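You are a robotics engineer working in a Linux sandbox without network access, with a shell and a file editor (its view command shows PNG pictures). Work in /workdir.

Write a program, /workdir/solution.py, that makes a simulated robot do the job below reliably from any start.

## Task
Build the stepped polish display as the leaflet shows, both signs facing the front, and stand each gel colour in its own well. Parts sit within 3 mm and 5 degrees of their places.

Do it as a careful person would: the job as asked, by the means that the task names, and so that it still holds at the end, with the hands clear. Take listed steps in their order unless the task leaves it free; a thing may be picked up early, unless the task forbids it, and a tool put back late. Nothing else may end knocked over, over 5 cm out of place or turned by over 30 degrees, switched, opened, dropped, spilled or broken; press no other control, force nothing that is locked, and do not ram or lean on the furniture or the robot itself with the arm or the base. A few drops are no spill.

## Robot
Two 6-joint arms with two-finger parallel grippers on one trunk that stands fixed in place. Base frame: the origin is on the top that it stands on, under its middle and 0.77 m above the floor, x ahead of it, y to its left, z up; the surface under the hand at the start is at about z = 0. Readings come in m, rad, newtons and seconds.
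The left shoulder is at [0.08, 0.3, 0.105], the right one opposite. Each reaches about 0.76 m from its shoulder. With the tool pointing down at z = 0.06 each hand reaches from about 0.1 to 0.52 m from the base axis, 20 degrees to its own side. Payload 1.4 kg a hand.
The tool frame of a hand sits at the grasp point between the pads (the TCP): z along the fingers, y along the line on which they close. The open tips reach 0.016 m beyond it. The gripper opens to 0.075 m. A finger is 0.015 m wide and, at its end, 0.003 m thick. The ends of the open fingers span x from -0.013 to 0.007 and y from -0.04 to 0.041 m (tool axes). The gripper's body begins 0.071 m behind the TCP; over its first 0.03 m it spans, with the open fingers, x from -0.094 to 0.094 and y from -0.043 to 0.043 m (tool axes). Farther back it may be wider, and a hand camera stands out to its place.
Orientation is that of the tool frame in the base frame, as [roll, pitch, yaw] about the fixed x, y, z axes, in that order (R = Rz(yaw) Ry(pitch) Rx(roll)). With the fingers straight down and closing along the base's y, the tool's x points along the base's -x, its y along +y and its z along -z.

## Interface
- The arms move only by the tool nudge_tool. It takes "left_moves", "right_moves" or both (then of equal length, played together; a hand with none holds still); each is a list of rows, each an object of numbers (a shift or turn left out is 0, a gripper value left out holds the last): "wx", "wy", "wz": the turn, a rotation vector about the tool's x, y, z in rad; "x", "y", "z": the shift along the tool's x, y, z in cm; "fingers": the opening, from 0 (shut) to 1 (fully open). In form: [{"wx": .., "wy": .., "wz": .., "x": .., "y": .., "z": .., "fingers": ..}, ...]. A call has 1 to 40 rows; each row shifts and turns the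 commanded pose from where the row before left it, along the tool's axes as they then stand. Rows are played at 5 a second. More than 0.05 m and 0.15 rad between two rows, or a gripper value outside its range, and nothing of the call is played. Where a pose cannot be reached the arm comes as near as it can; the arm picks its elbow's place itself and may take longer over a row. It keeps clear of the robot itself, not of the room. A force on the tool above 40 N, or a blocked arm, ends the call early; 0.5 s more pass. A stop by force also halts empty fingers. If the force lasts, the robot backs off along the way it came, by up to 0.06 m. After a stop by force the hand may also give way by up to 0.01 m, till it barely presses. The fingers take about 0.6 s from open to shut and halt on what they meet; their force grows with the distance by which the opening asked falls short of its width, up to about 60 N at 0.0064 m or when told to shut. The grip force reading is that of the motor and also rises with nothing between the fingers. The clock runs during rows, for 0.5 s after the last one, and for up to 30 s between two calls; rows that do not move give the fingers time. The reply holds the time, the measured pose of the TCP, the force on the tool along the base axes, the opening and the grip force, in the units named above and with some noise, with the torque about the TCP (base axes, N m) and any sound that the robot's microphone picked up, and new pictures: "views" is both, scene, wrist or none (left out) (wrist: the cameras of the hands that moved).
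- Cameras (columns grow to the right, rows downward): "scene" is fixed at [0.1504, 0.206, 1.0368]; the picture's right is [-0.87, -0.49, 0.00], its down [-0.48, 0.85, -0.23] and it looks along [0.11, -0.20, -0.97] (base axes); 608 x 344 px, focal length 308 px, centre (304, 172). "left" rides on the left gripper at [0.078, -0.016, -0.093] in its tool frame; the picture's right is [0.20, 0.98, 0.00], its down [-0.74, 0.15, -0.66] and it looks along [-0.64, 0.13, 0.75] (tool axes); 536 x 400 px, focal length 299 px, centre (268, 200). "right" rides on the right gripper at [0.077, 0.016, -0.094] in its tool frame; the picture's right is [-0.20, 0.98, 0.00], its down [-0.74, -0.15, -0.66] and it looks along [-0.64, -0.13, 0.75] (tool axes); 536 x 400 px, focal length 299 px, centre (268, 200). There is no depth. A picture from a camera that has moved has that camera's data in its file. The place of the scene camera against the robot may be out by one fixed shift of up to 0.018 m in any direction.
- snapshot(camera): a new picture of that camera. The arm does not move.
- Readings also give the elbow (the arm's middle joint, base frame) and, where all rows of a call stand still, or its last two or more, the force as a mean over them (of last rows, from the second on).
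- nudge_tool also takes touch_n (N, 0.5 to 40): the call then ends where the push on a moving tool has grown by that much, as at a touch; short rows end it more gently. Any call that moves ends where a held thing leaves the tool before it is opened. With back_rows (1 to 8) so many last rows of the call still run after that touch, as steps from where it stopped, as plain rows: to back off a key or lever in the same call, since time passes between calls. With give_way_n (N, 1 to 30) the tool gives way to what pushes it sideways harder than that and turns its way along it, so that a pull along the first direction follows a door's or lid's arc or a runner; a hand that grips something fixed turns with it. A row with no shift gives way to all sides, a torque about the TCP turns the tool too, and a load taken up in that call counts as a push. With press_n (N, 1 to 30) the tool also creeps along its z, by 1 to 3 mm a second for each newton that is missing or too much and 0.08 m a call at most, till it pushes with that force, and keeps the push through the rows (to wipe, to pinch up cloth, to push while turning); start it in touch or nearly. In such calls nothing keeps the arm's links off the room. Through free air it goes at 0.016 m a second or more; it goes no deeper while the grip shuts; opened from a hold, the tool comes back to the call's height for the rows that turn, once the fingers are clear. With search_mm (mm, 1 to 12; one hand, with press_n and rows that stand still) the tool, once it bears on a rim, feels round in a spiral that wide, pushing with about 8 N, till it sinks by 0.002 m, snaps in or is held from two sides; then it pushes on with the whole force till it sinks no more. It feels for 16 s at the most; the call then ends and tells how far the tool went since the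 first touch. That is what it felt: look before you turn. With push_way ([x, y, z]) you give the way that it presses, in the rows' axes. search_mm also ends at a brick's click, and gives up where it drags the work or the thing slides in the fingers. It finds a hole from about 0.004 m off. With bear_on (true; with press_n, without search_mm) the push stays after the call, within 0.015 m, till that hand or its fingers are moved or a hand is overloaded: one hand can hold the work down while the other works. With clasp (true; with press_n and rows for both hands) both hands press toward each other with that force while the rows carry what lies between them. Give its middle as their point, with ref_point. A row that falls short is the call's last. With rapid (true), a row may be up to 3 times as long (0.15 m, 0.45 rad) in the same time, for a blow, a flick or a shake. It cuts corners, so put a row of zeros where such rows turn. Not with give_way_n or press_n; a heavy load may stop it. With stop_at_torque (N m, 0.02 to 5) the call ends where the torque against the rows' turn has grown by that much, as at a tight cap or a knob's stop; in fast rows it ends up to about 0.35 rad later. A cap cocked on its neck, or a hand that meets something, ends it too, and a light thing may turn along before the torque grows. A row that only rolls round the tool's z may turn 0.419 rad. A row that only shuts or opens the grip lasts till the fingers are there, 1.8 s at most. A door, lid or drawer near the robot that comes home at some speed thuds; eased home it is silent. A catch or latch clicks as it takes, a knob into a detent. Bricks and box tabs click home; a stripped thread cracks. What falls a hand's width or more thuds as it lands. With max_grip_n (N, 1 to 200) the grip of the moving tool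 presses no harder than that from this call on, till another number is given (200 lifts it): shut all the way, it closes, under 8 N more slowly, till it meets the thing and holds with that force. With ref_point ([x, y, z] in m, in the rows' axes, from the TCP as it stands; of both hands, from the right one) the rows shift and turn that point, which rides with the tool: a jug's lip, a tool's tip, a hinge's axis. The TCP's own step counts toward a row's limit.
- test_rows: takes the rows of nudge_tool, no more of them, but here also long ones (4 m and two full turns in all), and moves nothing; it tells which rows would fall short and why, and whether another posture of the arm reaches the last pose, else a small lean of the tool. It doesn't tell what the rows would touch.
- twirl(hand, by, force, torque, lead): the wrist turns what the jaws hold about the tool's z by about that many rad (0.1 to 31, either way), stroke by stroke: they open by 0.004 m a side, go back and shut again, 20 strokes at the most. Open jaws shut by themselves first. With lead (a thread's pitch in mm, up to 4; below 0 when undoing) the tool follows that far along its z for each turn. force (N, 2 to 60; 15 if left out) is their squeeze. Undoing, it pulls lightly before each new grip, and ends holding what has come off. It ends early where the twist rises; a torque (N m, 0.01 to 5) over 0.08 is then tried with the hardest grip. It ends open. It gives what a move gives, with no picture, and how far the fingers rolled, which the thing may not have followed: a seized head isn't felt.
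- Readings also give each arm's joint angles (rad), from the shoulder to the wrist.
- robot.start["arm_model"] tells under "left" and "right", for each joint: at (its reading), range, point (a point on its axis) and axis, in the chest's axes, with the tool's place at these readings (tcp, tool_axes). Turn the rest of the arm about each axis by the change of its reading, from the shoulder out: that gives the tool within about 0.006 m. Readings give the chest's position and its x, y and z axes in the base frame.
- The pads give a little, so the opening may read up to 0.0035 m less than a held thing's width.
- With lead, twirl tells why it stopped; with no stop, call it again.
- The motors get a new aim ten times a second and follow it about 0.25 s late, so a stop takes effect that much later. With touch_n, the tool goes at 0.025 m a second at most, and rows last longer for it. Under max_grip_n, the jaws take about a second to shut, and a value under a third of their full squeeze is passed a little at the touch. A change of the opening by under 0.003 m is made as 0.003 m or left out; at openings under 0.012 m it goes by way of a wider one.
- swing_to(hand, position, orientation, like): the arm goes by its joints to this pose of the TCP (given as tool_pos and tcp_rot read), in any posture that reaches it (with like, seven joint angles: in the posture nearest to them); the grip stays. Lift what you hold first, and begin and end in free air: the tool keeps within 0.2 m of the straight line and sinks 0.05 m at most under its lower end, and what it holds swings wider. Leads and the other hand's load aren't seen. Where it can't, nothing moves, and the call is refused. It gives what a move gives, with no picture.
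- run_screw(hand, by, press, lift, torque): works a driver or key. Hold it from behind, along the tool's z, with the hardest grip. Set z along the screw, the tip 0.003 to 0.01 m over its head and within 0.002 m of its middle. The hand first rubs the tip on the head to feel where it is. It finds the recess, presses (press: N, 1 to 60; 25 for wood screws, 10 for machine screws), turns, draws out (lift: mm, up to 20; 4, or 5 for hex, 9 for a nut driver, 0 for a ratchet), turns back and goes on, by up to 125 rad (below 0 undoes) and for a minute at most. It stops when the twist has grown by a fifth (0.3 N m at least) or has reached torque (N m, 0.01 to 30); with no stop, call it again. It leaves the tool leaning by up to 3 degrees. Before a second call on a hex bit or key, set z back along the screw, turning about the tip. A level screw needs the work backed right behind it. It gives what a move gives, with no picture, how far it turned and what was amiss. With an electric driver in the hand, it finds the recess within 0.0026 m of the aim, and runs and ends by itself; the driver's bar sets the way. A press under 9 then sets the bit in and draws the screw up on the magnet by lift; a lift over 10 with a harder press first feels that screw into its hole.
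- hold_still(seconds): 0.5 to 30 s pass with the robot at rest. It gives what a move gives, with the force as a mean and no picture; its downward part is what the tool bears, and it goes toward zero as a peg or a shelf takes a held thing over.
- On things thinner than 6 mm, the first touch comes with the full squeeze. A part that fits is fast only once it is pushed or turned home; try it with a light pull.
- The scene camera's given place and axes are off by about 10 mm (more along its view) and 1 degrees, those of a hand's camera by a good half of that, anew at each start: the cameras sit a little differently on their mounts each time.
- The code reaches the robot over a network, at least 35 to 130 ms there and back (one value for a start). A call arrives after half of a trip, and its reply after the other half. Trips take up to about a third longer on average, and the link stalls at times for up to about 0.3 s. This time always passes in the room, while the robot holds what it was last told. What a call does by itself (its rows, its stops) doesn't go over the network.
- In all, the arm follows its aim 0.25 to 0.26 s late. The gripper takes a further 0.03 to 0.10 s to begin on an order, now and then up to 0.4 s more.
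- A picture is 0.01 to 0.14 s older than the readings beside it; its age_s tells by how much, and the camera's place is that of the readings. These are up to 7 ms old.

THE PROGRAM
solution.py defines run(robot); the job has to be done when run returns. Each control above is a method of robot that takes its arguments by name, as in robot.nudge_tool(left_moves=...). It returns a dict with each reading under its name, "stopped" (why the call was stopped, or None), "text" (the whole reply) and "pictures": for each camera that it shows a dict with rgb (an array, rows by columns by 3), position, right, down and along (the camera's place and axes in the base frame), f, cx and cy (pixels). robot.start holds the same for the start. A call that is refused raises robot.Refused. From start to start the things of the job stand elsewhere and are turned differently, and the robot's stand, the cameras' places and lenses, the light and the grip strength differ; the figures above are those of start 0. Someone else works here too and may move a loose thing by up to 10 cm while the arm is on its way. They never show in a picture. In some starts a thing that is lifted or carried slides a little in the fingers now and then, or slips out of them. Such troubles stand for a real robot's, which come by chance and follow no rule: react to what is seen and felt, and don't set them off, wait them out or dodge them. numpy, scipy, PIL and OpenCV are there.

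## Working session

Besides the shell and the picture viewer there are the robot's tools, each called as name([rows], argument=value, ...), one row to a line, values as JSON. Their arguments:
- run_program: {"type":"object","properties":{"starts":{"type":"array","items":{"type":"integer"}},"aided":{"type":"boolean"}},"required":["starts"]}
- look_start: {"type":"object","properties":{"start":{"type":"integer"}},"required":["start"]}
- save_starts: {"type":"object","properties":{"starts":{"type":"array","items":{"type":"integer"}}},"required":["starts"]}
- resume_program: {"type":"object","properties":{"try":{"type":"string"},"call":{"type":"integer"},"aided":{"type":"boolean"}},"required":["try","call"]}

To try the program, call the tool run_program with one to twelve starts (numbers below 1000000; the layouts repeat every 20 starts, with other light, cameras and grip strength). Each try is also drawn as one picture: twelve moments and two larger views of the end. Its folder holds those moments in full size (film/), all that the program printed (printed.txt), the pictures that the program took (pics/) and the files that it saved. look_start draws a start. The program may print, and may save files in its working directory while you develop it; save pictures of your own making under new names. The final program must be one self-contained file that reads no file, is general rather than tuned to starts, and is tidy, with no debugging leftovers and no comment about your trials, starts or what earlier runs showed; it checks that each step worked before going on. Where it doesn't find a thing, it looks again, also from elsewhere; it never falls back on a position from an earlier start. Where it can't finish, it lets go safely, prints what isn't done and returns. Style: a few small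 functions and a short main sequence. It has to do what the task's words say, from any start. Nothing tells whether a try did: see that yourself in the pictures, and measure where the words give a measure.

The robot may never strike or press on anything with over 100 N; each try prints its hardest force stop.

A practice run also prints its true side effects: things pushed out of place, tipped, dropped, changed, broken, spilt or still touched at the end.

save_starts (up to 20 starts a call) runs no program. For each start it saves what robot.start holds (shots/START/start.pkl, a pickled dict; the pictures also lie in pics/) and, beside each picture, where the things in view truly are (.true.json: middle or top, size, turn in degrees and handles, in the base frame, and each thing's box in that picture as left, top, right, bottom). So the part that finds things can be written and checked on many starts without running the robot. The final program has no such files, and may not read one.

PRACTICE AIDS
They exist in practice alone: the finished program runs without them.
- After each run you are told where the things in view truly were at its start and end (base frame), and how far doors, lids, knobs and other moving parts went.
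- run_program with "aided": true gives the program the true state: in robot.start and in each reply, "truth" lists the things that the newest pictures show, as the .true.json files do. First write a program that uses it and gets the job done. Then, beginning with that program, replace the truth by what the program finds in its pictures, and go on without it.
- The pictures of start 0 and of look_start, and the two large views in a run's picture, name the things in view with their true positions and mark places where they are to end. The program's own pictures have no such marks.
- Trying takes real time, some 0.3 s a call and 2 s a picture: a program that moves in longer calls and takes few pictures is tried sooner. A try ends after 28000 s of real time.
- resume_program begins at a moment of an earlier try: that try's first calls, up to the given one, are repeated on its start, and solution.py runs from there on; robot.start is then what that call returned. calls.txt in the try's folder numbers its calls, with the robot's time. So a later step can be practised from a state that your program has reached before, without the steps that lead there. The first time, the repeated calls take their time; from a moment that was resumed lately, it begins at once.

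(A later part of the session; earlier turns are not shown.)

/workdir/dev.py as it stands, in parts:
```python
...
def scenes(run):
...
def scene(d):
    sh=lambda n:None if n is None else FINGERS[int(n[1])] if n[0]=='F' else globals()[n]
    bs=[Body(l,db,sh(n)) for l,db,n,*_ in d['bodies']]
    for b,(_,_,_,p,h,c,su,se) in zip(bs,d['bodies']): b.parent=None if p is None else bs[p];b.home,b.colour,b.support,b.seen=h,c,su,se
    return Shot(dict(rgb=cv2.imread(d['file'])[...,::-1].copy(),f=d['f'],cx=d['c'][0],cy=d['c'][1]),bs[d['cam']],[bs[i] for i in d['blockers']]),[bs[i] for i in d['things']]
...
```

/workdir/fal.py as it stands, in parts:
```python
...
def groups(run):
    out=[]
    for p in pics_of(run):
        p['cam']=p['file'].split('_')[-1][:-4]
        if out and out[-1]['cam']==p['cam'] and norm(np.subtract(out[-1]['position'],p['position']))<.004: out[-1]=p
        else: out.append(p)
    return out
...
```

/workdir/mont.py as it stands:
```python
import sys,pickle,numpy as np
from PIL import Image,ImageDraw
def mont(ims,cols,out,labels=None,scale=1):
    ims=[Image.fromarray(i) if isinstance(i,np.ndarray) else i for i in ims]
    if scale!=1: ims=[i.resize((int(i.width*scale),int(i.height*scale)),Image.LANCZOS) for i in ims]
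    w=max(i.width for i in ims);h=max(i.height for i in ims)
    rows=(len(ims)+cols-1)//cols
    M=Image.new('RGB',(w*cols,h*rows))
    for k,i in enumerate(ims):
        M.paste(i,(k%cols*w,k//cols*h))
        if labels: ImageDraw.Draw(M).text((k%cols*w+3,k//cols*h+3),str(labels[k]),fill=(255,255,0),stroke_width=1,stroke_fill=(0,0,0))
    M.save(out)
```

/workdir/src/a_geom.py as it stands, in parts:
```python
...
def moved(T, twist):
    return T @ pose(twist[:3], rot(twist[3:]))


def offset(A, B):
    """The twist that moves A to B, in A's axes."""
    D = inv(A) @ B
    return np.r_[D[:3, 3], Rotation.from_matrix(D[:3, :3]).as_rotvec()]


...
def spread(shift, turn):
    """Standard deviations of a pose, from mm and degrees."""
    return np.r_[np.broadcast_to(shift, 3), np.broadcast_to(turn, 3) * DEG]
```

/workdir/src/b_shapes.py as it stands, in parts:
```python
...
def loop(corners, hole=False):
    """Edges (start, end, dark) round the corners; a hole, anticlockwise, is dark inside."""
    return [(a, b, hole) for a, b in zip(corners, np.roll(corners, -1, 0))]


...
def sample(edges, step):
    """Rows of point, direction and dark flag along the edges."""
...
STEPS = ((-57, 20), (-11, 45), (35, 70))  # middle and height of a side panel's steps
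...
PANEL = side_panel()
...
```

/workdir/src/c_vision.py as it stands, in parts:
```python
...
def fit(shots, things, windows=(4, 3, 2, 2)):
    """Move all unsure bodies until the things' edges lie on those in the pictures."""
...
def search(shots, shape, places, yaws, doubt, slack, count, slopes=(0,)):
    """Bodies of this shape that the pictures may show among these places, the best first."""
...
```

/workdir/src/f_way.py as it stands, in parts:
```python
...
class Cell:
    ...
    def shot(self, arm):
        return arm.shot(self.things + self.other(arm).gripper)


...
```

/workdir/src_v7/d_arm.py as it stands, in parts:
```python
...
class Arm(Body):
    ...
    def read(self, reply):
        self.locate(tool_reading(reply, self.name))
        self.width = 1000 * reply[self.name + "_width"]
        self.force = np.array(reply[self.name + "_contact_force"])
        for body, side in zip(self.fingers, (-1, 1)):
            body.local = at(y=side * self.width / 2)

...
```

View /workdir/v/m.png

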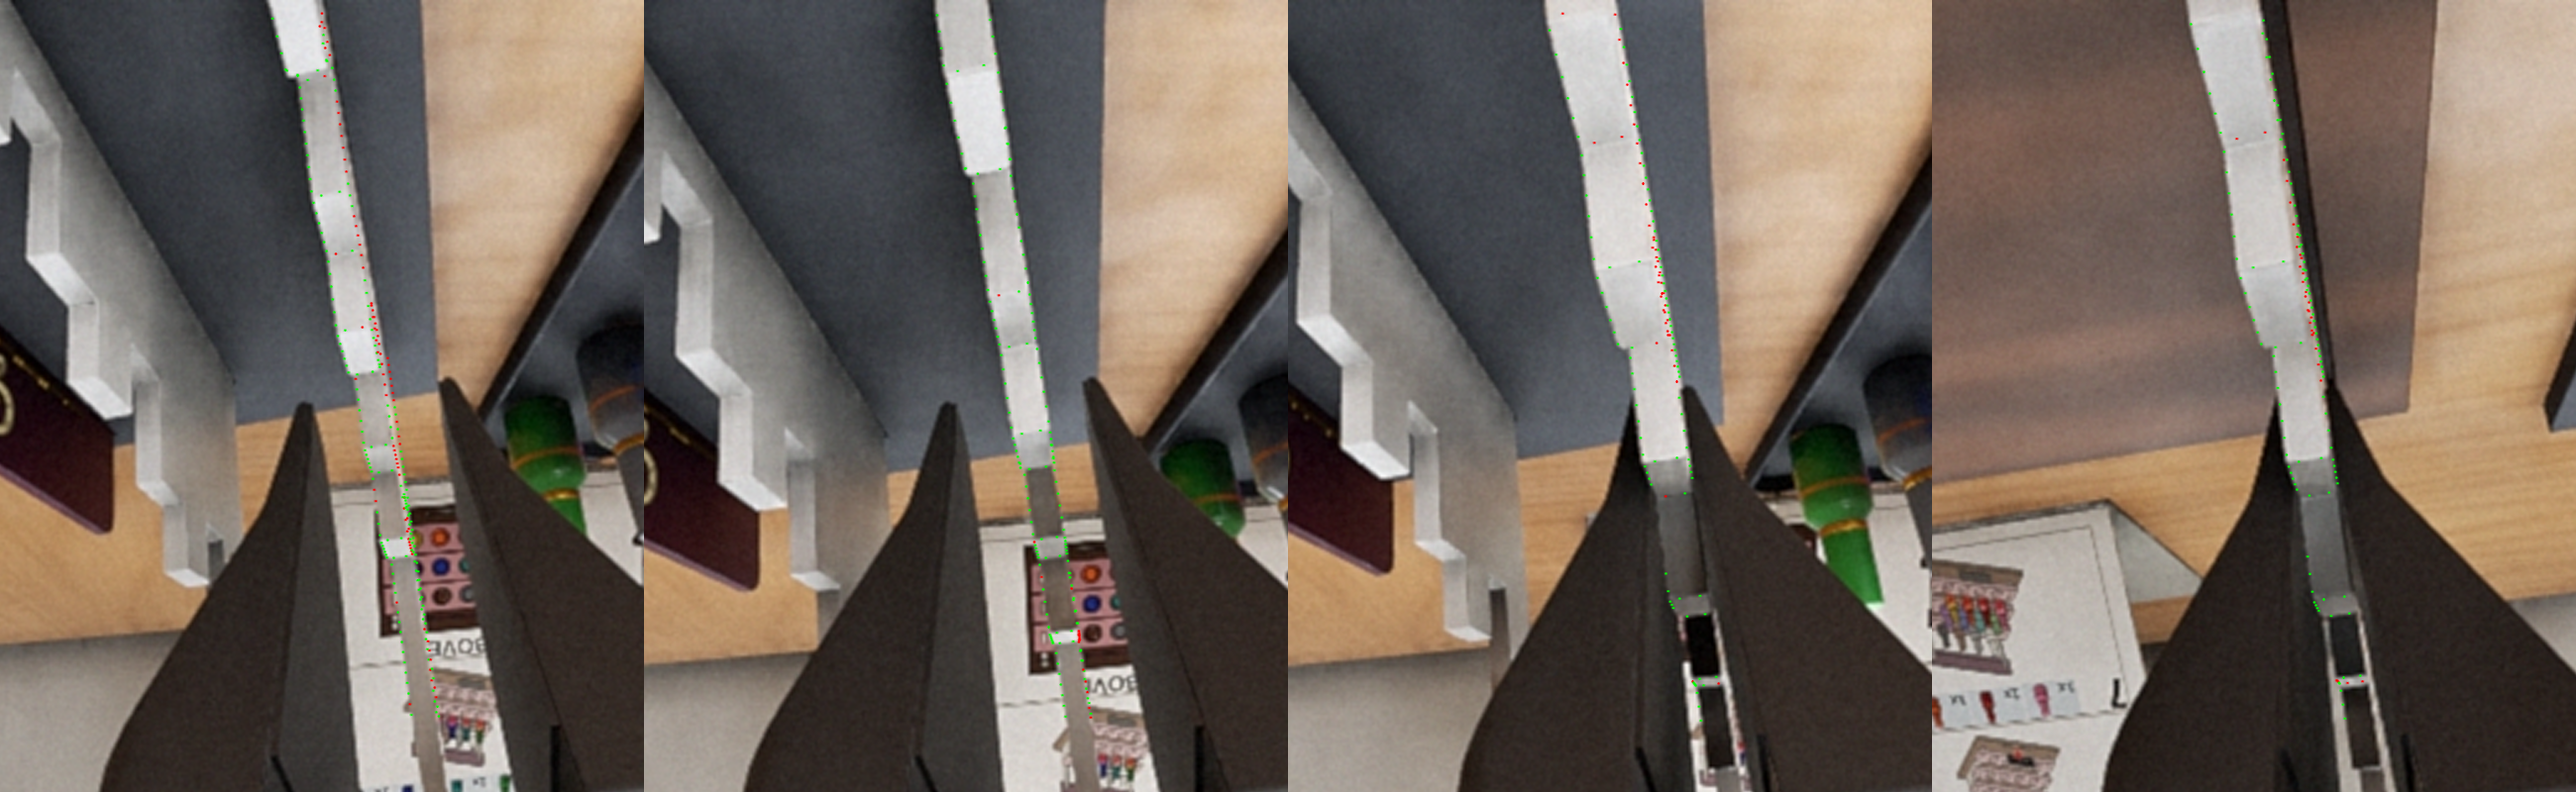

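```bash
cd /workdir; cat > pd.py <<'F'
import os,re,sys,numpy as np
for run in sorted(os.listdir('runs')):
    if int(run[:3])<int(sys.argv[1]) or not os.path.exists(f'runs/{run}/log.txt'): continue
    txt=open(f'runs/{run}/log.txt').read()
    for blk in txt.split('=====')[1:]:
        if 'side panel' not in blk.split('\n')[0]: continue
        held=[np.array(m.split(),float) for m in re.findall(r'held \S+ \S+ \[(.*?)\]',blk)]
        push=re.findall(r'push \[(.*?)\] \[(.*?)\]',blk)
        ch=re.search(r'chose (\w+) \S+ \(\S+ \S+ (\S+)',blk)
        if not held: continue
        tot=np.sum(held,0)
        print(run,blk.split()[0],ch and ch.groups(),len(held),'sum x%.1f z%.1f p%.1f'%(tot[0],tot[2],tot[4]),'first x%.1f z%.1f p%.1f'%tuple(held[0][[0,2,4]]),'push',*( [np.array(p.split(),float).round(1) for p in push[-1]] if push else []),len(push),'FAIL' if 'FAILED' in blk else '')
F
python3 pd.py 44 | grep -v 049_start41 | cut -c1-170
```

```text
044_start14 left ('right', '52.0') 3 sum x-0.3 z0.6 p-0.4 first x-0.5 z0.7 p0.1 push [-1.3 -0.2  0.6] [-0.1 -0.2  0.8] 2 
044_start14 right ('right', '51.8') 3 sum x-0.3 z0.3 p-0.3 first x-0.5 z0.2 p-0.1 push [-0.8  0.   0.9] [0.3 0.  1. ] 1 
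044_start15 left ('right', '52.1') 3 sum x-0.6 z0.7 p-0.3 first x-1.0 z0.5 p-0.1 push [-0.5  1.3  0. ] [-0.4  1.3  1.2] 2 FAIL
044_start15 left ('left', '54.2') 3 sum x0.7 z-0.2 p-0.1 first x0.7 z-0.3 p-0.4 push [ 1.4  1.8 -1. ] [ 1.   1.8 -0.9] 1 FAIL
044_start15 left ('left', '52.0') 3 sum x-0.4 z-0.4 p0.2 first x-0.1 z-0.4 p-0.0 push [ 0.3  2.5 -1.1] [ 0.4  2.5 -1.1] 1 
044_start15 right ('right', '52.0') 3 sum x-0.9 z0.4 p-0.3 first x-0.8 z0.4 p-0.2 push [0.2 1.1 0. ] [0.5 1.1 0.4] 1 FAIL
044_start15 right ('right', '49.4') 3 sum x-0.3 z1.0 p-0.6 first x-0.2 z1.0 p-0.5 push [-1.   1.3  0.3] [0.2 1.3 1.1] 1 
044_start16 left ('right', '51.9') 3 sum x-0.6 z-0.0 p0.2 first x-0.9 z-0.1 p0.5 push [-0.8  1.3  0.7] [-0.4  1.3  1. ] 1 
044_start16 right ('right', '51.9') 3 sum x-1.4 z-0.6 p0.3 first x-1.4 z-0.4 p0.4 push [-1.2  4.3 -0.8] [-0.2  4.3 -1.3] 1 
044_start17 left ('right', '52.0') 3 sum x-0.6 z0.5 p0.2 first x-0.9 z0.4 p0.1 push [-0.7  1.4  1.7] [-0.2  1.4  1.2] 2 
044_start17 right ('right', '52.1') 3 sum x-1.1 z0.3 p0.3 first x-1.1 z0.4 p0.2 push [0.2 7.2 4.2] [ 0.6  7.3 -1. ] 4 
044_start18 left ('right', '51.8') 3 sum x-0.2 z0.1 p-0.3 first x-0.5 z0.2 p0.5 push [-1.2  0.3  0.8] [-0.1  0.3  0.8] 2 FAIL
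044_start18 left ('left', '54.0') 4 sum x1.1 z0.2 p0.1 first x1.7 z0.2 p-1.1 push [0.2 1.5 1.4] [-0.5  1.5  0.8] 2 
044_start18 right ('right', '51.9') 4 sum x-0.3 z-0.1 p0.2 first x-0.1 z-0.2 p-0.6 push [-1.   0.8  0.4] [0.7 0.8 0.5] 1 
044_start19 left ('right', '51.8') 3 sum x-0.3 z0.4 p-0.6 first x-0.8 z0.2 p-0.2 push [-1.  -0.4  0.7] [-0.9 -0.4  1.2] 1 
044_start19 right ('right', '52.0') 3 sum x-0.8 z0.1 p-0.6 first x-0.9 z0.1 p-0.2 push [-1.4  1.2 -0. ] [ 0.2  1.2 -0.1] 1 
045_start20 left ('right', '51.9') 3 sum x0.5 z1.0 p-0.3 first x0.4 z0.9 p-0.5 push [-1.1 -0.1  1.6] [-0.1 -0.1  1.7] 2 
045_start20 right ('right', '51.8') 3 sum x0.5 z1.1 p-0.2 first x0.5 z1.1 p-0.1 push [-0.9  0.7  1.1] [-0.2  0.7  1.4] 2 
045_start21 left ('right', '51.9') 3 sum x-0.8 z-0.6 p-2.4 first x-0.5 z-0.3 p0.5 push [-0.8  0.9  0.5] [0.2 0.9 0.4] 1 FAIL
045_start21 left ('left', '53.5') 3 sum x1.1 z1.2 p-0.4 first x0.9 z1.0 p-0.5 push [0.2 0.4 1. ] [0.3 0.4 0.5] 1 
045_start21 right ('right', '51.9') 3 sum x0.2 z-0.4 p0.4 first x-0.0 z-0.4 p0.4 push [-0.4  2.6 -0.2] [0.1 2.6 0.8] 1 
045_start26 left ('right', '52.1') 3 sum x-1.0 z1.3 p-2.8 first x-0.6 z1.5 p-0.5 push [-0.1  1.2  1. ] [0.4 1.2 1. ] 2 
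045_start26 right ('right', '52.1') 3 sum x-1.1 z1.2 p-1.2 first x-0.9 z1.0 p-2.1 push [ 0.5  1.3 -0.2] [0.2 1.3 0.7] 1 
045_start27 left ('right', '51.9') 3 sum x-0.7 z0.3 p0.2 first x-0.7 z0.3 p0.1 push [-0.3  1.8  1.1] [0.4 1.8 0.9] 3 
045_start27 right ('right', '51.9') 3 sum x0.1 z0.5 p0.2 first x0.2 z0.6 p0.4 push [0.2 2.7 0.5] [0.8 2.7 1.3] 2 
045_start28 left ('right', '51.8') 3 sum x0.2 z0.4 p-0.3 first x-0.4 z0.1 p-0.2 push [0.4 1.5 0.5] [0.6 1.5 0.7] 1 FAIL
045_start28 left ('left', '58.2') 4 sum x1.0 z-0.0 p0.2 first x1.2 z-0.2 p-0.8 push [1.  2.  0.8] [0.1 2.  0.6] 1 
045_start28 right ('right', '51.9') 4 sum x0.5 z0.5 p0.2 first x0.2 z0.3 p-0.2 push [0.7 2.6 0.9] [0.9 2.6 0.8] 2 FAIL
045_start28 right ('right', '51.4') 3 sum x0.1 z0.4 p0.4 first x0.1 z0.5 p0.5 push [-0.1  1.9  0.6] [0.8 1.9 1.1] 1 
045_start29 left ('right', '52.1') 3 sum x1.0 z1.5 p-0.7 first x0.5 z1.2 p-0.8 push [-1.1  0.3  1. ] [-0.4  0.3  1. ] 1 
045_start29 right ('right', '52.4') 3 sum x0.3 z1.3 p-0.5 first x0.3 z1.4 p-0.4 push [-0.9  1.   0.6] [0.5 1.  0.5] 1 
045_start31 left ('right', '52.1') 3 sum x-0.4 z1.1 p0.1 first x-0.6 z1.0 p0.1 push [-0.5 -0.3  1.3] [ 0.2 -0.3  1. ] 2 
045_start31 right ('right', '52.0') 3 sum x-1.1 z0.4 p0.3 first x-1.1 z0.4 p0.3 push [0.6 1.8 0.6] [1.  1.8 0.5] 1 
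045_start33 left ('right', '51.9') 3 sum x-0.3 z-0.2 p-0.1 first x-0.6 z-0.4 p0.0 push [-0.2  0.9  0.3] [0.2 0.9 0.8] 1 FAIL
045_start33 left ('left', '50.4') 5 sum x1.8 z0.9 p-0.4 first x2.1 z1.0 p-0.6 push [0.5 2.3 1.1] [-0.2  2.3  0.8] 2 
045_start33 right ('right', '52.0') 4 sum x-0.4 z0.1 p0.1 first x-0.5 z-0.0 p-0.0 push [0.3 2.1 0.7] [-0.4  2.1  0.6] 1 
046_start21 left ('right', '51.9') 1 sum x0.0 z-0.3 p0.6 first x0.0 z-0.3 p0.6 push 0 FAIL
046_start21 left ('right', '51.9') 3 sum x-0.5 z-0.5 p0.8 first x-0.3 z-0.3 p0.5 push [0.  5.  1.3] [0.4 5.  0.8] 2 
046_start27 left ('right', '51.9') 3 sum x-0.5 z0.1 p0.3 first x-0.5 z0.1 p0.2 push [-0.3  1.6  1.4] [0.6 1.6 1.6] 2 
046_start27 right ('right', '52.0') 3 sum x-0.3 z0.4 p0.1 first x-0.0 z0.7 p0.5 push [-0.6  2.5  1.1] [0.2 2.5 0.2] 1 FAIL
046_start27 right ('right', '54.4') 3 sum x-0.2 z0.8 p-0.1 first x-0.2 z0.9 p0.3 push [-0.5  2.3  0.7] [0.2 2.3 0.4] 1 FAIL
046_start27 right ('right', '54.9') 3 sum x-1.0 z1.1 p0.1 first x-0.8 z1.2 p0.0 push [-0.8  2.1 -0.1] [ 0.2  2.1 -0.7] 1 
046_start28 left ('right', '51.9') 3 sum x-0.4 z0.2 p-2.4 first x-0.5 z0.3 p-0.1 push [-0.9  1.4  0.6] [-0.6  1.4 -0.2] 1 
046_start28 right ('right', '52.2') 4 sum x-0.4 z0.5 p0.1 first x-0.4 z0.4 p-0.2 push [-0.4  2.4  0.6] [0.8 2.5 0.7] 1 FAIL
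046_start28 right ('right', '55.9') 4 sum x0.9 z0.6 p-0.3 first x0.9 z0.4 p-0.7 push [-0.   2.4  0.1] [0.3 2.4 0.5] 2 
047_start0 left ('right', '42.1') 3 sum x-1.9 z-0.8 p-3.8 first x-1.4 z-0.4 p-0.0 push [-0.5  1.8 -0.2] [0.5 1.8 0.5] 1 
047_start0 right ('right', '42.0') 4 sum x-1.1 z-0.3 p0.1 first x-1.0 z-0.2 p0.2 push [-0.3  2.2  0.3] [1.  2.3 0.4] 1 
047_start1 left ('right', '41.9') 3 sum x-0.1 z-0.5 p-0.5 first x-0.5 z-0.4 p0.1 push [-1.9  0.3  0.6] [-0.6  0.3  0.8] 1 
047_start1 right ('right', '42.0') 3 sum x0.4 z-0.4 p-0.3 first x0.6 z-0.3 p-0.5 push [-1.4  2.2 -0.4] [-0.2  2.2  0.3] 1 
047_start2 left ('right', '41.9') 1 sum x-0.3 z0.5 p-0.4 first x-0.3 z0.5 p-0.4 push 0 FAIL
047_start2 left ('right', '43.0') 2 sum x0.1 z-0.4 p-0.6 first x0.2 z-0.3 p-0.6 push [-0.6  1.3  0.9] [-0.2  1.3  0.4] 1 
047_start2 right ('right', '62.0') 3 sum x0.0 z0.7 p-0.2 first x-0.1 z0.9 p-0.0 push [-0.5 -0.8  1.2] [ 0.8 -0.8  1.5] 2 
047_start3 left ('right', '42.0') 3 sum x-0.2 z-0.0 p-0.4 first x-0.5 z0.1 p0.2 push [-1.1  0.5  0. ] [-0.2  0.5  0.9] 1 
047_start3 right ('right', '42.0') 3 sum x0.4 z0.0 p-0.4 first x0.7 z0.1 p-0.5 push [-0.7  3.1 -1.1] [0.4 3.1 0.6] 1 
047_start4 left ('right', '41.9') 3 sum x-0.9 z-0.1 p-0.2 first x-1.0 z0.1 p0.0 push [0.1 2.1 0.5] [0.6 2.1 0.2] 1 
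047_start4 right ('right', '41.9') 4 sum x-1.4 z-0.1 p0.2 first x-1.2 z0.0 p0.2 push [ 0.6  4.6 -0.5] [ 0.7  4.6 -0.1] 1 
047_start5 left ('right', '42.0') 3 sum x-0.3 z0.3 p-0.6 first x-0.1 z0.5 p-0.6 push [-0.4  0.8  0.6] [0.1 0.8 1. ] 1 
047_start5 right ('right', '42.0') 3 sum x-0.1 z0.4 p-0.9 first x-0.1 z0.7 p-0.5 push [ 0.2  2.6 -0.8] [ 0.   2.6 -0.5] 1 
048_start6 left ('right', '42.1') 4 sum x0.5 z-14.9 p0.2 first x0.5 z-14.9 p0.3 push [-0.6  0.8  1.3] [-0.2  0.8  0.8] 2 
048_start6 right ('right', '42.0') 3 sum x-0.7 z0.9 p-0.2 first x-0.7 z1.0 p0.2 push [-0.2  1.6  0.8] [ 0.5  1.6 -0. ] 3 
048_start7 left ('right', '41.8') 4 sum x-0.0 z-0.2 p-0.2 first x-0.3 z-0.2 p0.1 push [-0.2  2.2  0.1] [-0.2  2.2  0.9] 2 FAIL
048_start7 left ('left', '44.2') 3 sum x0.6 z1.1 p-0.1 first x0.4 z1.1 p-0.1 push [0.2 0.7 1. ] [0.1 0.7 0.9] 1 
048_start7 right ('right', '42.1') 3 sum x-0.2 z-0.2 p0.0 first x-0.3 z-0.3 p-0.2 push [-1.2  3.2 -0.2] [0.1 3.2 0.4] 1 FAIL
048_start7 right ('right', '44.3') 3 sum x-0.4 z0.2 p-0.4 first x-0.3 z0.4 p-0.2 push [ 0.2  3.5 -0.8] [ 1.3  3.5 -1. ] 1 
048_start8 left ('right', '41.9') 3 sum x-1.5 z-0.5 p-0.2 first x-1.7 z-0.5 p-0.2 push [-0.9  1.1 -0.1] [-0.   1.1 -0.4] 1 FAIL
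048_start8 left ('left', '44.3') 4 sum x3.5 z-21.2 p0.4 first x4.1 z-20.9 p0.3 push [0.1 1.8 0.8] [0.4 1.8 1. ] 1 
048_start8 right ('right', '42.1') 3 sum x-1.3 z-0.7 p-0.1 first x-1.1 z-0.7 p-0.2 push [-1.   1.6 -0.3] [0.2 1.6 0.2] 1 
048_start9 left ('right', '42.0') 3 sum x-0.5 z0.1 p-0.6 first x-0.3 z0.2 p-0.7 push [-1.   0.8 -0.1] [0.2 0.8 0.7] 1 
048_start9 right ('right', '42.0') 3 sum x-1.2 z0.4 p-0.6 first x-1.2 z0.5 p-0.7 push [-0.7  2.  -1.3] [ 0.5  2.  -1.3] 1 FAIL
048_start9 right ('right', '45.2') 3 sum x-0.3 z0.5 p-0.6 first x-0.1 z0.5 p-0.7 push [ 0.   2.8 -0.3] [-0.4  2.8  0.1] 1 
049_start40 left ('right', '41.9') 3 sum x-0.7 z0.5 p-0.1 first x-0.6 z0.4 p-0.2 push [-0.4  1.5  1.1] [-0.3  1.5  1.3] 2 
049_start40 right ('right', '41.8') 4 sum x-0.7 z0.3 p0.2 first x-0.5 z0.2 p0.0 push [0.6 2.9 0.6] [0.9 2.9 1.1] 1 
049_start42 left ('right', '42.1') 1 sum x-1.0 z-0.1 p0.2 first x-1.0 z-0.1 p0.2 push 0 FAIL
049_start42 left ('right', '43.5') 2 sum x0.4 z0.0 p-0.7 first x0.4 z0.1 p-0.7 push [-1.1  1.4 -0.3] [-0.3  1.4  0.8] 1 
049_start43 left ('right', '42.1') 4 sum x-0.7 z1.0 p-0.1 first x-1.2 z0.9 p0.5 push [-0.5  2.   1.1] [-0.1  2.   1.2] 1 
049_start43 right ('right', '42.0') 4 sum x-0.9 z0.7 p-0.1 first x-0.7 z0.9 p-0.3 push [-0.2  3.5  0.6] [ 1.1  3.5 -0.4] 1 
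049_start44 left ('right', '41.8') 3 sum x-0.7 z-0.2 p-0.5 first x-0.8 z-0.2 p-0.3 push [-1.6 -0.4 -0.2] [-0.8 -0.4  0.4] 1 FAIL
049_start44 left ('left', '44.2') 3 sum x0.5 z-0.2 p-1.0 first x0.1 z-0.2 p-0.7 push [ 1.2  0.4 -1.2] [ 0.1  0.4 -0.2] 1 
049_start44 right ('right', '41.8') 3 sum x-0.9 z-0.5 p-0.6 first x-0.6 z-0.2 p-0.8 push [-1.3  1.9 -1.6] [-0.3  1.9 -0.9] 1 
049_start45 left ('right', '42.1') 3 sum x-0.7 z-0.4 p-0.5 first x-0.9 z-0.2 p0.2 push [-0.4  0.7 -0.3] [-0.7  0.7  0.8] 1 
049_start45 right ('right', '42.0') 3 sum x-1.1 z-0.7 p-0.6 first x-1.1 z-0.4 p-0.0 push [-1.6  2.3 -1.1] [-0.2  2.3 -0.5] 1 
049_start46 left ('right', '42.1') 3 sum x-1.6 z0.2 p-0.9 first x-0.7 z0.7 p-1.2 push [-0.5  0.3 -0.3] [0.1 0.3 1.1] 2 FAIL
049_start46 left ('right', '42.0') 6 sum x-1.0 z-0.1 p-1.1 first x-0.5 z0.5 p-1.0 push 0 FAIL
049_start46 left ('right', '44.3') 12 sum x2.1 z1.1 p-0.5 first x0.2 z0.1 p-0.2 push 0 FAIL
049_start46 left ('right', '43.6') 1 sum x0.3 z0.1 p-0.1 first x0.3 z0.1 p-0.1 push 0 FAIL
049_start47 left ('right', '42.0') 3 sum x-0.5 z0.3 p-0.8 first x-0.3 z0.5 p-0.9 push [-0.8 -0.2 -0. ] [-0.2 -0.2  1.1] 1 
049_start47 right ('right', '42.0') 3 sum x-0.7 z0.6 p-0.1 first x-0.6 z0.6 p-0.2 push [-0.9  2.  -0.4] [ 0.   2.  -0.4] 1 FAIL
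049_start47 right ('right', '43.7') 3 sum x-0.3 z0.4 p-1.2 first x-0.4 z0.4 p-1.1 push [-1.6  0.7 -1.2] [-0.4  0.7 -0.1] 1 
049_start48 left ('right', '42.0') 3 sum x-0.3 z-0.1 p0.0 first x-0.4 z-0.3 p-0.1 push [-0.5  2.1  0. ] [-0.1  2.1  0.5] 3 
049_start48 right ('right', '41.5') 3 sum x-1.2 z-0.4 p-0.0 first x-1.3 z-0.4 p0.0 push [-1.   2.  -0.1] [-0.2  2.   0.9] 1 
049_start49 left ('right', '42.0') 3 sum x0.2 z0.3 p-0.7 first x0.0 z0.7 p0.2 push [0.2 1.7 0.2] [-0.7  1.7  0.7] 2 
049_start49 right ('right', '42.1') 3 sum x-1.2 z0.5 p-0.2 first x-1.1 z0.6 p-0.2 push [-0.4  2.6 -0.2] [ 0.3  2.6 -0. ] 1 
```

```bash
cd /workdir; cat > hd.py <<'F'
from dev import *
import dev
S=scenes('049_start41')
ks=[k for k,d in S.items() if d['text']=='held'][:8]
shot,(t,)=scene(S[9]);ref=moved(t.parent.local,-np.array([ 0.62,-0.12,0.63,0.02,-0.45,-0.1])*spread(1,1))
print('cam',offset(np.eye(4),shot.camera.local)/spread(1,1))
def dense(step):
    profile, blocks = [(-80, 0)], []
    for y, z in STEPS: profile += [(y - 23, z), (y - 8, z), (y - 8, z + 16), (y + 8, z + 16), (y + 8, z), (y + 23, z)]
    profile += [(58, 165), (66.5, 165), (66.5, 145), (71.5, 145), (71.5, 165), (80, 165), (80, 0)]
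    a,b=[np.array([(x, y, z) for y, z in profile]) for x in (-3, 3)]
    return np.vstack([sample(loop(a)+loop(b),2.5),sample([(p*[.75,1,1],q*[.75,1,1],False) for p,q in zip(a,b)],step)])
orig=PANEL.edges
for name,e in (('orig',orig),('d1',dense(1)),('d.5',dense(.5))):
    PANEL.edges=e
    for k in ks[:5]:
        shot,(t,)=scene(S[k]);t.parent.local=ref;out=[]
        for i in range(8):
            fit([shot],[t])
            if i in(0,2,7): out.append(offset(ref,t.parent.local)/spread(1,1))
        print(name,k,*out,round(t.support,2))
F
OMP_NUM_THREADS=1 python3 hd.py
```

```text
cam [ 77.18   4.51 -95.52 -28.95 -35.66  96.84]
orig 9 [ 0.59 -0.12  0.63  0.02 -0.43 -0.1 ] [ 2.73 -0.25  1.08  0.14 -1.72 -0.24] [ 4.1  -0.31  1.18  0.19 -2.82 -0.32] 0.84
orig 10 [ 0.83 -0.09  0.63  0.02 -0.64 -0.02] [ 2.36 -0.2   0.96  0.13 -1.55 -0.13] [ 4.29 -0.3   1.11  0.23 -3.02 -0.24] 0.82
orig 12 [ 0.6  -0.06  0.6   0.04 -0.51 -0.05] [ 2.27 -0.18  1.    0.17 -1.45 -0.17] [ 4.81 -0.31  1.33  0.33 -3.21 -0.29] 0.86
orig 14 [ 0.23 -0.09  0.53  0.05 -0.46 -0.04] [ 2.11 -0.22  0.92  0.19 -1.38 -0.15] [ 3.96 -0.31  0.99  0.3  -2.91 -0.25] 0.83
orig 16 [ 0.02 -0.05  0.44  0.07 -0.34 -0.04] [ 1.2  -0.15  0.72  0.21 -1.04 -0.13] [ 3.67 -0.28  0.92  0.35 -2.79 -0.24] 0.81
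d1 9 [ 0.19 -0.1   0.54  0.   -0.21 -0.08] [ 1.9  -0.21  0.89  0.12 -1.09 -0.19] [ 3.72 -0.29  1.1   0.19 -2.56 -0.3 ] 0.83
d1 10 [ 0.18 -0.07  0.51  0.   -0.29  0.02] [ 0.15 -0.11  0.5   0.03 -0.31  0.06] [ 0.17 -0.12  0.51  0.05 -0.31  0.07] 0.75
d1 12 [-0.11 -0.02  0.48 -0.01 -0.06  0.  ] [-0.12 -0.04  0.49  0.   -0.05  0.02] [-0.07 -0.06  0.46  0.04 -0.16  0.02] 0.76
d1 14 [ 0.02 -0.08  0.5   0.04 -0.18 -0.01] [ 0.12 -0.14  0.49  0.13 -0.41 -0.02] [ 0.24 -0.18  0.51  0.21 -0.57 -0.02] 0.69
d1 16 [-0.19 -0.03  0.44  0.05 -0.12 -0.01] [-0.01 -0.08  0.46  0.16 -0.34 -0.03] [ 0.27 -0.15  0.53  0.28 -0.68 -0.06] 0.73
d.5 9 [-0.17 -0.07  0.46 -0.02 -0.01 -0.05] [-0.04 -0.11  0.49  0.03 -0.09 -0.06] [ 0.08 -0.13  0.51  0.07 -0.16 -0.08] 0.75
d.5 10 [-0.15 -0.05  0.48 -0.02 -0.01  0.05] [-0.11 -0.08  0.5  -0.02 -0.02  0.09] [-0.09 -0.1   0.49  0.   -0.05  0.1 ] 0.77
d.5 12 [-0.39 -0.01  0.39 -0.01  0.11  0.02] [-0.24 -0.03  0.45 -0.01  0.05  0.02] [-0.25 -0.04  0.44  0.01  0.05  0.03] 0.77
d.5 14 [-0.16 -0.06  0.46  0.03 -0.02 -0.  ] [-0.18 -0.11  0.46  0.1  -0.03  0.  ] [-0.14 -0.17  0.45  0.21 -0.1   0.01] 0.73
d.5 16 [-0.3  -0.02  0.44  0.04  0.03  0.01] [-0.24 -0.06  0.45  0.11 -0.    0.01] [-0.21 -0.1   0.44  0.19 -0.07 -0.  ] 0.79
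```

```bash
cd /workdir; for r in 048_start7 048_start8 048_start9 049_start44 049_start46 049_start47; do echo "== $r"; grep -B9 -m1 'FAILED complete the .* side panel does not sit' runs/$r/log.txt | cut -c1-150; done
```

```text
== 048_start7
#17 view [1.0, 0.19]
   sits PANEL 0.93 225 8.02 [-1.02 -0.02  1.    0.5   3.45  0.17]
 chose left -3.0 (179.6 68.5 150.0 y140.0 t155.0)
#18 view [0.99, 0.38]
   sits PANEL 0.95 346 8.51 [-0.59  0.24  0.06 -0.04  3.18 -0.11]
 chose right -3.0 (177.7 -80.1 150.0 y-139.8 t155.0)
#19 view [0.95, 0.94]
   sits PANEL 0.94 285 7.03 [-0.11  0.09  0.21 -0.03  3.17  0.04]
#20 astray (261.3 90.4 6.3 y-89.9 t2.9) 0.77 1119
 FAILED complete the left side panel does not sit in its place
== 048_start8
#13 view [1.0, 0.96]
   sits PANEL 0.96 267 7.48 [ 0.04  0.08  0.08  0.   -2.9   0.07]
 chose left -3.0 (169.9 101.0 150.0 y141.3 t155.0)
#14 view [1.0, 0.66]
   sits PANEL 0.9 330 7.2 [ 0.59  0.53  0.01 -0.05 -2.67  0.04]
 chose right -3.0 (173.3 -48.4 150.0 y-138.7 t155.0)
#15 view [0.9, 0.93]
   sits PANEL 0.93 272 5.6 [-0.04  0.26  0.2  -0.04 -2.6   0.09]
#16 astray (253.2 122.1 6.4 y-88.9 t2.7) 0.89 1050
 FAILED complete the left side panel does not sit in its place
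== 048_start9
#21 view [1.0, 0.94, 0.33]
   sits PANEL 0.95 217 9.5 [ 0.88  0.98  0.35  1.2   2.64 -0.33]
 chose left -3.0 (179.4 105.1 150.0 y140.5 t155.0)
#22 view [1.0, 0.93, 0.9]
   sits PANEL 0.9 272 7.13 [ 0.03  0.17  0.18 -0.02  3.3  -0.07]
 chose right -3.0 (180.6 -44.2 150.0 y-139.5 t155.0)
#23 view [0.85, 0.88, 0.37]
   sits PANEL 0.88 359 8.16 [-0.68 -1.18  1.23 -0.51  3.01 -0.15]
#24 astray (262.1 -65.1 7.4 y-90.2 t3.1) 0.66 1108
 FAILED complete the right side panel does not sit in its place
== 049_start44
#13 view [1.0, 0.38]
   sits PANEL 0.93 269 5.52 [-3.55 -1.69  1.67 -0.84  3.35  0.33]
 chose left -3.0 (177.8 70.1 150.0 y139.9 t155.0)
#14 view [0.91, 0.27]
   sits PANEL 0.93 371 9.92 [-0.52 -0.13  0.35 -0.3   3.62 -0.23]
 chose right -3.0 (179.1 -77.7 150.0 y-139.9 t155.0)
#15 view [0.89, 0.94]
   sits PANEL 0.94 231 7.3 [-0.03  0.16  0.19 -0.03  3.26 -0.01]
#16 astray (261.3 92.1 6.2 y-90.2 t3.6) 0.69 1086
 FAILED complete the left side panel does not sit in its place
== 049_start46
#13 view [0.83, 0.39]
   sits PANEL 0.96 301 10.34 [ 3.37  2.02 -0.73  1.07 -5.19 -0.52]
 chose left -3.0 (184.8 113.7 150.0 y139.9 t155.0)
#14 view [0.87, 0.35]
   sits PANEL 0.88 357 12.29 [ 2.2   0.51 -0.05  0.27 -5.03  0.07]
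 chose right -3.0 (182.0 -37.3 150.0 y-140.4 t155.0)
#15 view [0.98, 0.93]
   sits PANEL 0.93 189 9.37 [-0.01  0.29  0.26 -0.02 -4.64  0.06]
#16 astray (264.7 128.9 6.3 y-91.3 t4.9) 0.53 1025
 FAILED complete the left side panel does not sit in its place
== 049_start47
#21 view [1.0, 0.95, 0.19]
   sits PANEL 0.9 227 9.32 [-0.35 -1.44  1.27 -0.06 -3.55 -0.4 ]
 chose left -3.0 (177.4 73.5 150.0 y140.6 t155.0)
#22 view [0.97, 0.96, 0.94]
   sits PANEL 0.94 241 7.1 [ 0.05  0.14  0.21 -0.04 -3.13  0.  ]
 chose right -3.0 (178.5 -76.7 150.0 y-139.5 t155.0)
#23 view [0.98, 0.9, 0.38]
   sits PANEL 0.9 344 8.52 [ 0.48  0.76 -0.12  0.22 -3.1   0.18]
#24 astray (260.4 -95.1 5.7 y-89.7 t3.3) 0.85 1034
 FAILED complete the right side panel does not sit in its place
```

```bash
cd /workdir; cat fal.py; sed -n 1,24p runs/049_start42/log.txt | cut -c1-120; grep -n -E '^ (go|TEST|chose|FAILED|=====)' runs/049_start42/log.txt | head -20 | cut -c1-200; ls shots/2/pics runs/049_start42/film | head -30
```

```text
from dev import *
import os,re,ast
def groups(run):
    out=[]
    for p in pics_of(run):
        p['cam']=p['file'].split('_')[-1][:-4]
        if out and out[-1]['cam']==p['cam'] and norm(np.subtract(out[-1]['position'],p['position']))<.004: out[-1]=p
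        else: out.append(p)
    return out
def load(run):
    st=int(run.split('start')[1]);r=R();r.start=pickle.load(open(f'shots/{st%20}/start.pkl','rb'))
    cell=Cell(r);g=groups(run);g=[p for p in g if not p['file'].split('/')[-1].startswith('000')]
    f=f'runs/{run}/cal.pkl'
    if not os.path.exists(f):
        views=[(getattr(cell,p['cam']),p) for p in g[:12]]
        for a in cell.arms: calibrate_camera(a,[p for o,p in views if o is a])
        assert calibrate(views) is not None
        pickle.dump([(a.errors,a.camera.local) for a in cell.arms],open(f,'wb'))
    for a,(e,c) in zip(cell.arms,pickle.load(open(f,'rb'))): a.adopt(e);a.camera.local=c;a.doubt=spread(1.5,.35)
    return cell,g
def cases(run):
    cell,g=load(run);sc=scenes(run);L=open(f'runs/{run}/log.txt').read().split('\n')
    num=lambda f:int(f.split('/')[-1].split('_')[0])
    for i,l in enumerate(L):
        if l.startswith(' DROP'):
            ks=[];truth=None
            for m in L[i:]:
                if re.match(r'#\d+ locate',m): ks.append(int(m[1:].split()[0]))
                if m.startswith(' TRUTH'): truth=ast.literal_eval(m[7:]);break
            if not truth: continue
            a=num(sc[ks[0]]['file']);b=min([num(p['file']) for p in g if p['cam']=='scene' and num(p['file'])>a])
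            pics=[p for p in g if a<=num(p['file'])<b and p['cam']!='scene']
            _,disp=scene(sc[ks[-1]])
            yield cell,pics,disp,truth
if __name__=='__main__':
    out=[]
    for s in range(6):
        run=f'047_start{s}'
        for cell,pics,disp,truth in cases(run):
            shots=[]
            for p in pics:
                a=getattr(cell,p['cam']);a.local=a.expected;sh=a.still(p);shots.append((p,sh.camera.pose,[(b.pose,b.shape) for b in sh.blockers]))
            names={id(globals()[n]):n for n in ('BASE','PANEL','SHELF','WRIST')};names.update({id(f):i for i,f in enumerate(FINGERS)})
            out.append(dict(run=run,truth=truth,disp=[(b.pose,names[id(b.shape)]) for b in disp],shots=[(p,c,[(T,names[id(s)]) for T,s in bl]) for p,c,bl in shots]))
            print(run,len(pics),truth)
    pickle.dump(out,open('fal.pkl','wb'))
 calibration [0.76 0.94 0.69 1.54 1.56 0.58 0.96 0.91 1.55 1.72 0.39]
 hues orange 0.02/1.17 blue 0.12/1.35 pink 0.01/0.93 red 0.04/0.69 green 0.01/1.59 yellow 0.00/1.58 brown 0.15/0.69 purp
#1 found 
   PANEL (243.4 -373.7 3.8 y-90.9 t0.1) 0.65 
   PANEL (242.6 -424.7 4.1 y-90.7 t0.2) 0.62 
   orange (374.7 -161.9 3.4 y0.0 t0.0) 0.67 
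   blue (243.7 -272.9 4.2 y0.0 t0.0) 0.66 
   pink (301.3 -215.6 4.0 y0.0 t0.0) 0.65 
   red (186.1 -272.1 4.2 y0.0 t0.0) 0.64 
   green (359.4 -273.3 3.3 y0.0 t0.0) 0.60 
   yellow (243.8 -215.3 4.1 y0.0 t0.0) 0.60 
   brown (185.8 -215.1 4.0 y0.0 t0.0) 0.59 
   purple (359.3 -215.4 3.5 y0.0 t0.0) 0.57 
   white (243.8 -156.4 4.0 y0.0 t0.0) 0.54 
   grey (300.7 -273.3 3.8 y0.0 t0.0) 0.53 
   black (302.2 -157.6 3.6 y0.0 t0.0) 0.52 
   teal (186.3 -156.9 4.0 y0.0 t0.0) 0.51 
   HEADER (229.8 -473.1 4.0 y179.2 t0.2) 0.67
#2 found 
   SHELF (248.2 348.3 12.0 y84.6 t0.0) 0.95 
   SHELF (320.4 339.7 12.0 y86.1 t0.0) 0.94 
   SHELF (175.9 356.7 12.0 y86.6 t0.0) 0.83 
   PRICE (380.4 338.7 3.9 y-94.6 t0.6) 0.73
 chose left -2.8 (263.0 139.2 25.0 y180.0 t180.0)
24: chose left -2.8 (263.0 139.2 25.0 y180.0 t180.0)
30: ===== left side panel
31: chose right -0.76 (229.6 -424.4 42.1 y179.4 t150.0)
38: chose right -2.7 (248.4 127.6 43.5 y-180.0 t150.2)
39: go right (227.3 -419.0 72.4 y178.5 t151.6) (248.4 127.6 73.5 y-180.0 t150.2) -7 [16. 10.]
40: FAILED complete no free way for the right hand
47: ===== left side panel
48: chose right -2.69 (248.0 127.5 43.5 y179.8 t150.2)
60: ===== right side panel
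61: TEST right hand would fall short: row 11 (row 11: the arm would meet the robot's body; short by 0.027 m and 0.0 rad; another posture of the arm reaches the last pose) (268.8 -371.1 58.6 y169.8 t13
62: FAILED complete no grasp fits
85: ===== right side panel
86: TEST right hand would fall short: row 3, 4 (row 3: the arm would meet the robot's body; short by 0.008 m and 0.0 rad; another posture of the arm reaches the last pose) (268.8 -370.9 58.6 y169.8 t1
87: FAILED complete no grasp fits
110: ===== right side panel
111: TEST right hand would fall short: row 3, 4 (row 3: the arm would meet the robot's body; short by 0.013 m and 0.0 rad; another posture of the arm reaches the last pose) (268.6 -371.2 58.7 y169.7 t
112: FAILED complete no grasp fits
135: ===== right side panel
136: TEST right hand would fall short: row 3, 4 (row 3: the arm would meet the robot's body; short by 0.014 m and 0.0 rad; another posture of the arm reaches the last pose) (268.9 -370.9 58.7 y169.7 t
137: FAILED complete no grasp fits
runs/049_start42/film:
00_0s.png
01_29s.png
02_88s.png
03_130s.png
04_171s.png
05_212s.png
06_251s.png
07_326s.png
08_414s.png
09_519s.png
10_643s.png
11_782s.png

shots/2/pics:
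000_left.json
000_left.png
000_left.true.json
000_right.json
000_right.png
000_right.true.json
000_scene.json
000_scene.png
000_scene.true.json
```

```bash
cd /workdir; grep -h -E '^ go ' runs/04[4-9]*/log.txt | cut -c1-150; grep -c 'no free way' runs/04[4-9]*/log.txt | grep -v ':0'; grep -h 'TEST' runs/04[4-9]*/log.txt | cut -c1-220 | sort | uniq -c | sort -rn | head -20
```

```text
 go right (265.1 -428.5 82.1 y-178.7 t150.7) (253.6 125.0 83.7 y179.9 t150.1) -4.25 [16. 10.]
 go left (179.2 366.5 66.3 y-90.0 t179.1) (198.9 9.3 81.3 y90.0 t179.4) -0.81 [20. 10.]
 go right (253.0 -89.5 80.1 y180.0 t149.5) (235.4 5.3 205.0 y180.0 t145.0) -0.6 [ 7. 20.]
 go right (246.1 80.5 80.4 y-178.8 t150.1) (313.7 -478.5 102.1 y-172.4 t150.0) -1.01 [ 7. 16.]
 go left (168.2 373.7 64.9 y-83.9 t168.5) (197.5 -5.9 81.4 y89.7 t168.3) -2.16 [19. 10.]
 go right (301.9 96.4 165.6 y179.8 t145.6) (302.5 -271.0 113.9 y-150.0 t145.0) -0.98 [ 8. 20.]
 go right (250.4 82.8 81.8 y179.7 t149.3) (281.6 -478.2 102.0 y-180.0 t150.0) -0.3 [ 7. 16.]
 go right (300.9 -68.2 172.2 y-180.0 t145.4) (412.7 -324.1 113.5 y180.0 t152.0) -0.34 [ 9. 20.]
 go left (172.5 364.8 63.4 y-85.4 t178.4) (200.7 13.8 80.6 y89.6 t179.4) -0.76 [20. 10.]
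 go left (367.7 340.5 61.1 y-93.4 t168.8) (283.2 28.3 131.2 y91.5 t168.3) -6.61 [20. 10.]
 go right (247.2 122.5 79.3 y-179.5 t149.6) (272.3 -425.8 102.4 y-169.7 t150.1) -0.7 [ 7. 16.]
 go right (253.8 82.9 82.4 y179.5 t149.5) (304.7 -450.0 102.0 y-179.8 t150.0) -0.73 [ 7. 16.]
 go right (258.2 -109.9 77.3 y180.0 t150.4) (237.4 -15.1 205.0 y-179.7 t145.0) -1.38 [ 7. 20.]
 go right (250.2 -497.1 87.7 y-179.8 t151.0) (253.7 58.9 85.5 y179.6 t150.2) -3.72 [15. 10.]
 go right (254.4 95.9 81.8 y180.0 t150.5) (272.2 -460.7 102.0 y-180.0 t150.0) -0.14 [ 6. 16.]
 go left (369.0 341.3 64.7 y-93.7 t168.4) (282.1 25.1 132.2 y90.4 t168.1) -5.84 [20. 10.]
 go right (253.2 91.3 73.7 y179.6 t146.0) (313.7 -461.2 92.0 y179.2 t150.1) -2.36 [ 7. 10.]
 go left (211.6 -4.9 79.2 y89.5 t144.6) (230.0 300.0 200.0 y170.0 t158.0) -0.54 [-8. 20.]
 go right (252.8 58.0 73.9 y179.6 t149.9) (219.1 -528.4 92.0 y-165.1 t150.0) -1.51 [ 5. 10.]
 go right (231.5 -301.9 199.8 y-170.0 t157.9) (200.0 -60.0 215.0 y-170.0 t162.0) -7 [20 20]
 go right (229.0 -420.7 71.4 y178.8 t151.4) (250.9 128.3 73.0 y179.4 t149.4) -7 [15. 10.]
 go right (253.9 129.7 73.4 y178.9 t149.3) (267.2 -376.3 112.0 y-179.8 t135.0) -2.15 [8. 7.]
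 go left (175.5 357.1 65.5 y-92.9 t178.8) (199.2 33.3 81.4 y89.8 t179.7) -1.29 [16. 10.]
 go right (249.5 76.0 74.7 y-179.4 t149.7) (295.8 -468.8 92.0 y-173.0 t150.0) -2.27 [ 7. 10.]
 go right (252.7 -114.2 74.9 y180.0 t149.8) (233.7 -20.2 205.0 y-179.5 t145.0) -0.97 [ 7. 20.]
 go right (249.5 94.4 71.6 y179.1 t149.7) (331.9 -453.7 91.9 y179.3 t150.0) -2.33 [ 7. 10.]
 go right (252.3 86.1 70.9 y-179.8 t149.8) (308.2 -412.6 92.0 y-178.9 t150.0) -0.42 [ 6. 10.]
 go right (255.0 -101.1 71.5 y179.1 t149.5) (237.1 -7.9 205.0 y-179.5 t145.0) -1.11 [ 6. 20.]
 go left (170.9 365.8 63.9 y-85.2 t179.4) (200.0 12.3 80.7 y89.5 t179.6) -0.75 [20. 10.]
 go right (249.4 -97.2 75.1 y179.3 t150.7) (233.2 -2.5 205.0 y-179.8 t145.0) -1.28 [ 8. 20.]
 go right (248.2 127.1 71.2 y-179.8 t149.3) (268.7 -423.5 92.0 y-170.4 t150.0) -1.51 [ 7. 10.]
 go right (250.0 94.1 70.3 y178.7 t149.6) (315.2 -463.0 91.8 y179.1 t150.0) -2.8 [ 6. 10.]
 go right (227.3 -419.0 72.4 y178.5 t151.6) (248.4 127.6 73.5 y-180.0 t150.2) -7 [16. 10.]
 go right (253.7 75.2 74.3 y-179.8 t149.7) (298.3 -468.3 92.0 y-172.5 t150.0) -2.03 [ 6. 10.]
 go right (251.0 88.8 77.2 y-179.8 t149.5) (303.4 -459.7 92.0 y178.6 t150.0) -0.72 [ 6. 10.]
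 go right (253.5 -101.6 76.3 y-179.7 t149.5) (236.7 -7.5 205.0 y-179.5 t145.0) -0.91 [ 7. 20.]
 go right (245.7 95.6 74.6 y-179.9 t149.4) (271.8 -460.1 92.0 y-179.9 t150.0) -2.32 [ 7. 10.]
 go right (334.1 -413.8 68.9 y-178.4 t151.2) (241.6 124.0 73.4 y-178.9 t149.8) -4.67 [14. 10.]
 go right (243.2 125.3 79.5 y-179.5 t149.7) (337.1 -377.6 91.1 y177.5 t148.8) -1.31 [ 7. 10.]
 go left (373.2 338.5 58.4 y-93.7 t168.1) (282.0 29.4 130.5 y91.5 t167.9) -7 [20. 10.]
 go right (251.7 131.7 76.4 y179.5 t149.6) (269.2 -423.1 92.1 y-170.4 t150.0) -1.3 [ 6. 10.]
runs/047_start1/log.txt:1
runs/047_start2/log.txt:1
runs/049_start42/log.txt:1
runs/049_start48/log.txt:1
      1  TEST right hand would fall short: row 8, 9 (row 8: the arm would meet the other arm; short by 0.006 m and 0.0 rad; another posture of the arm reaches the last pose) (242.8 150.2 48.9 y-178.6 t150.8)
      1  TEST right hand would fall short: row 8, 9 (row 8: the arm would meet the other arm; short by 0.004 m and 0.0 rad; another posture of the arm reaches the last pose) (243.2 149.3 48.9 y-178.6 t150.8)
      1  TEST right hand would fall short: row 6, 7 (row 6: the arm would meet the robot's body; short by 0.003 m and 0.0 rad; no clear posture reaches the last pose from here; it does with the tool turned by [-0.209, -0.07, -0.
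      1  TEST right hand would fall short: row 3, 4 (row 3: the arm would meet the robot's body; short by 0.019 m and 0.0 rad; no clear posture reaches the last pose from here; it does with the tool turned by [0.035, 0.262, 0.01
      1  TEST right hand would fall short: row 3, 4 (row 3: the arm would meet the robot's body; short by 0.019 m and 0.0 rad; no clear posture reaches the last pose from here; it does with the tool turned by [-0.122, 0.209, -0.
      1  TEST right hand would fall short: row 3, 4 (row 3: the arm would meet the robot's body; short by 0.017 m and 0.0 rad; another posture of the arm reaches the last pose) (268.8 -371.1 58.6 y169.7 t137.0)
      1  TEST right hand would fall short: row 3, 4 (row 3: the arm would meet the robot's body; short by 0.014 m and 0.0 rad; another posture of the arm reaches the last pose) (268.9 -370.9 58.7 y169.7 t137.0)
      1  TEST right hand would fall short: row 3, 4 (row 3: the arm would meet the robot's body; short by 0.013 m and 0.0 rad; another posture of the arm reaches the last pose) (268.6 -371.2 58.7 y169.7 t137.0)
      1  TEST right hand would fall short: row 3, 4 (row 3: the arm would meet the robot's body; short by 0.008 m and 0.0 rad; another posture of the arm reaches the last pose) (268.8 -370.9 58.6 y169.8 t137.0)
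      1  TEST right hand would fall short: row 11 (row 11: the arm would meet the robot's body; short by 0.027 m and 0.0 rad; another posture of the arm reaches the last pose) (268.8 -371.1 58.6 y169.8 t137.0)
      1  TEST left hand would fall short: row 7, 8 (row 7: the arm would meet the robot's body; short by 0.006 m and 0.0 rad; no clear posture reaches the last pose from here; it does with the tool turned by [-0.017, 0.262, 0.0]
      1  TEST left hand would fall short: row 7, 8 (row 7: the arm would meet the robot's body; short by 0.004 m and 0.0 rad; no clear posture reaches the last pose from here; it does with the tool turned by [-0.017, 0.262, 0.0]
```

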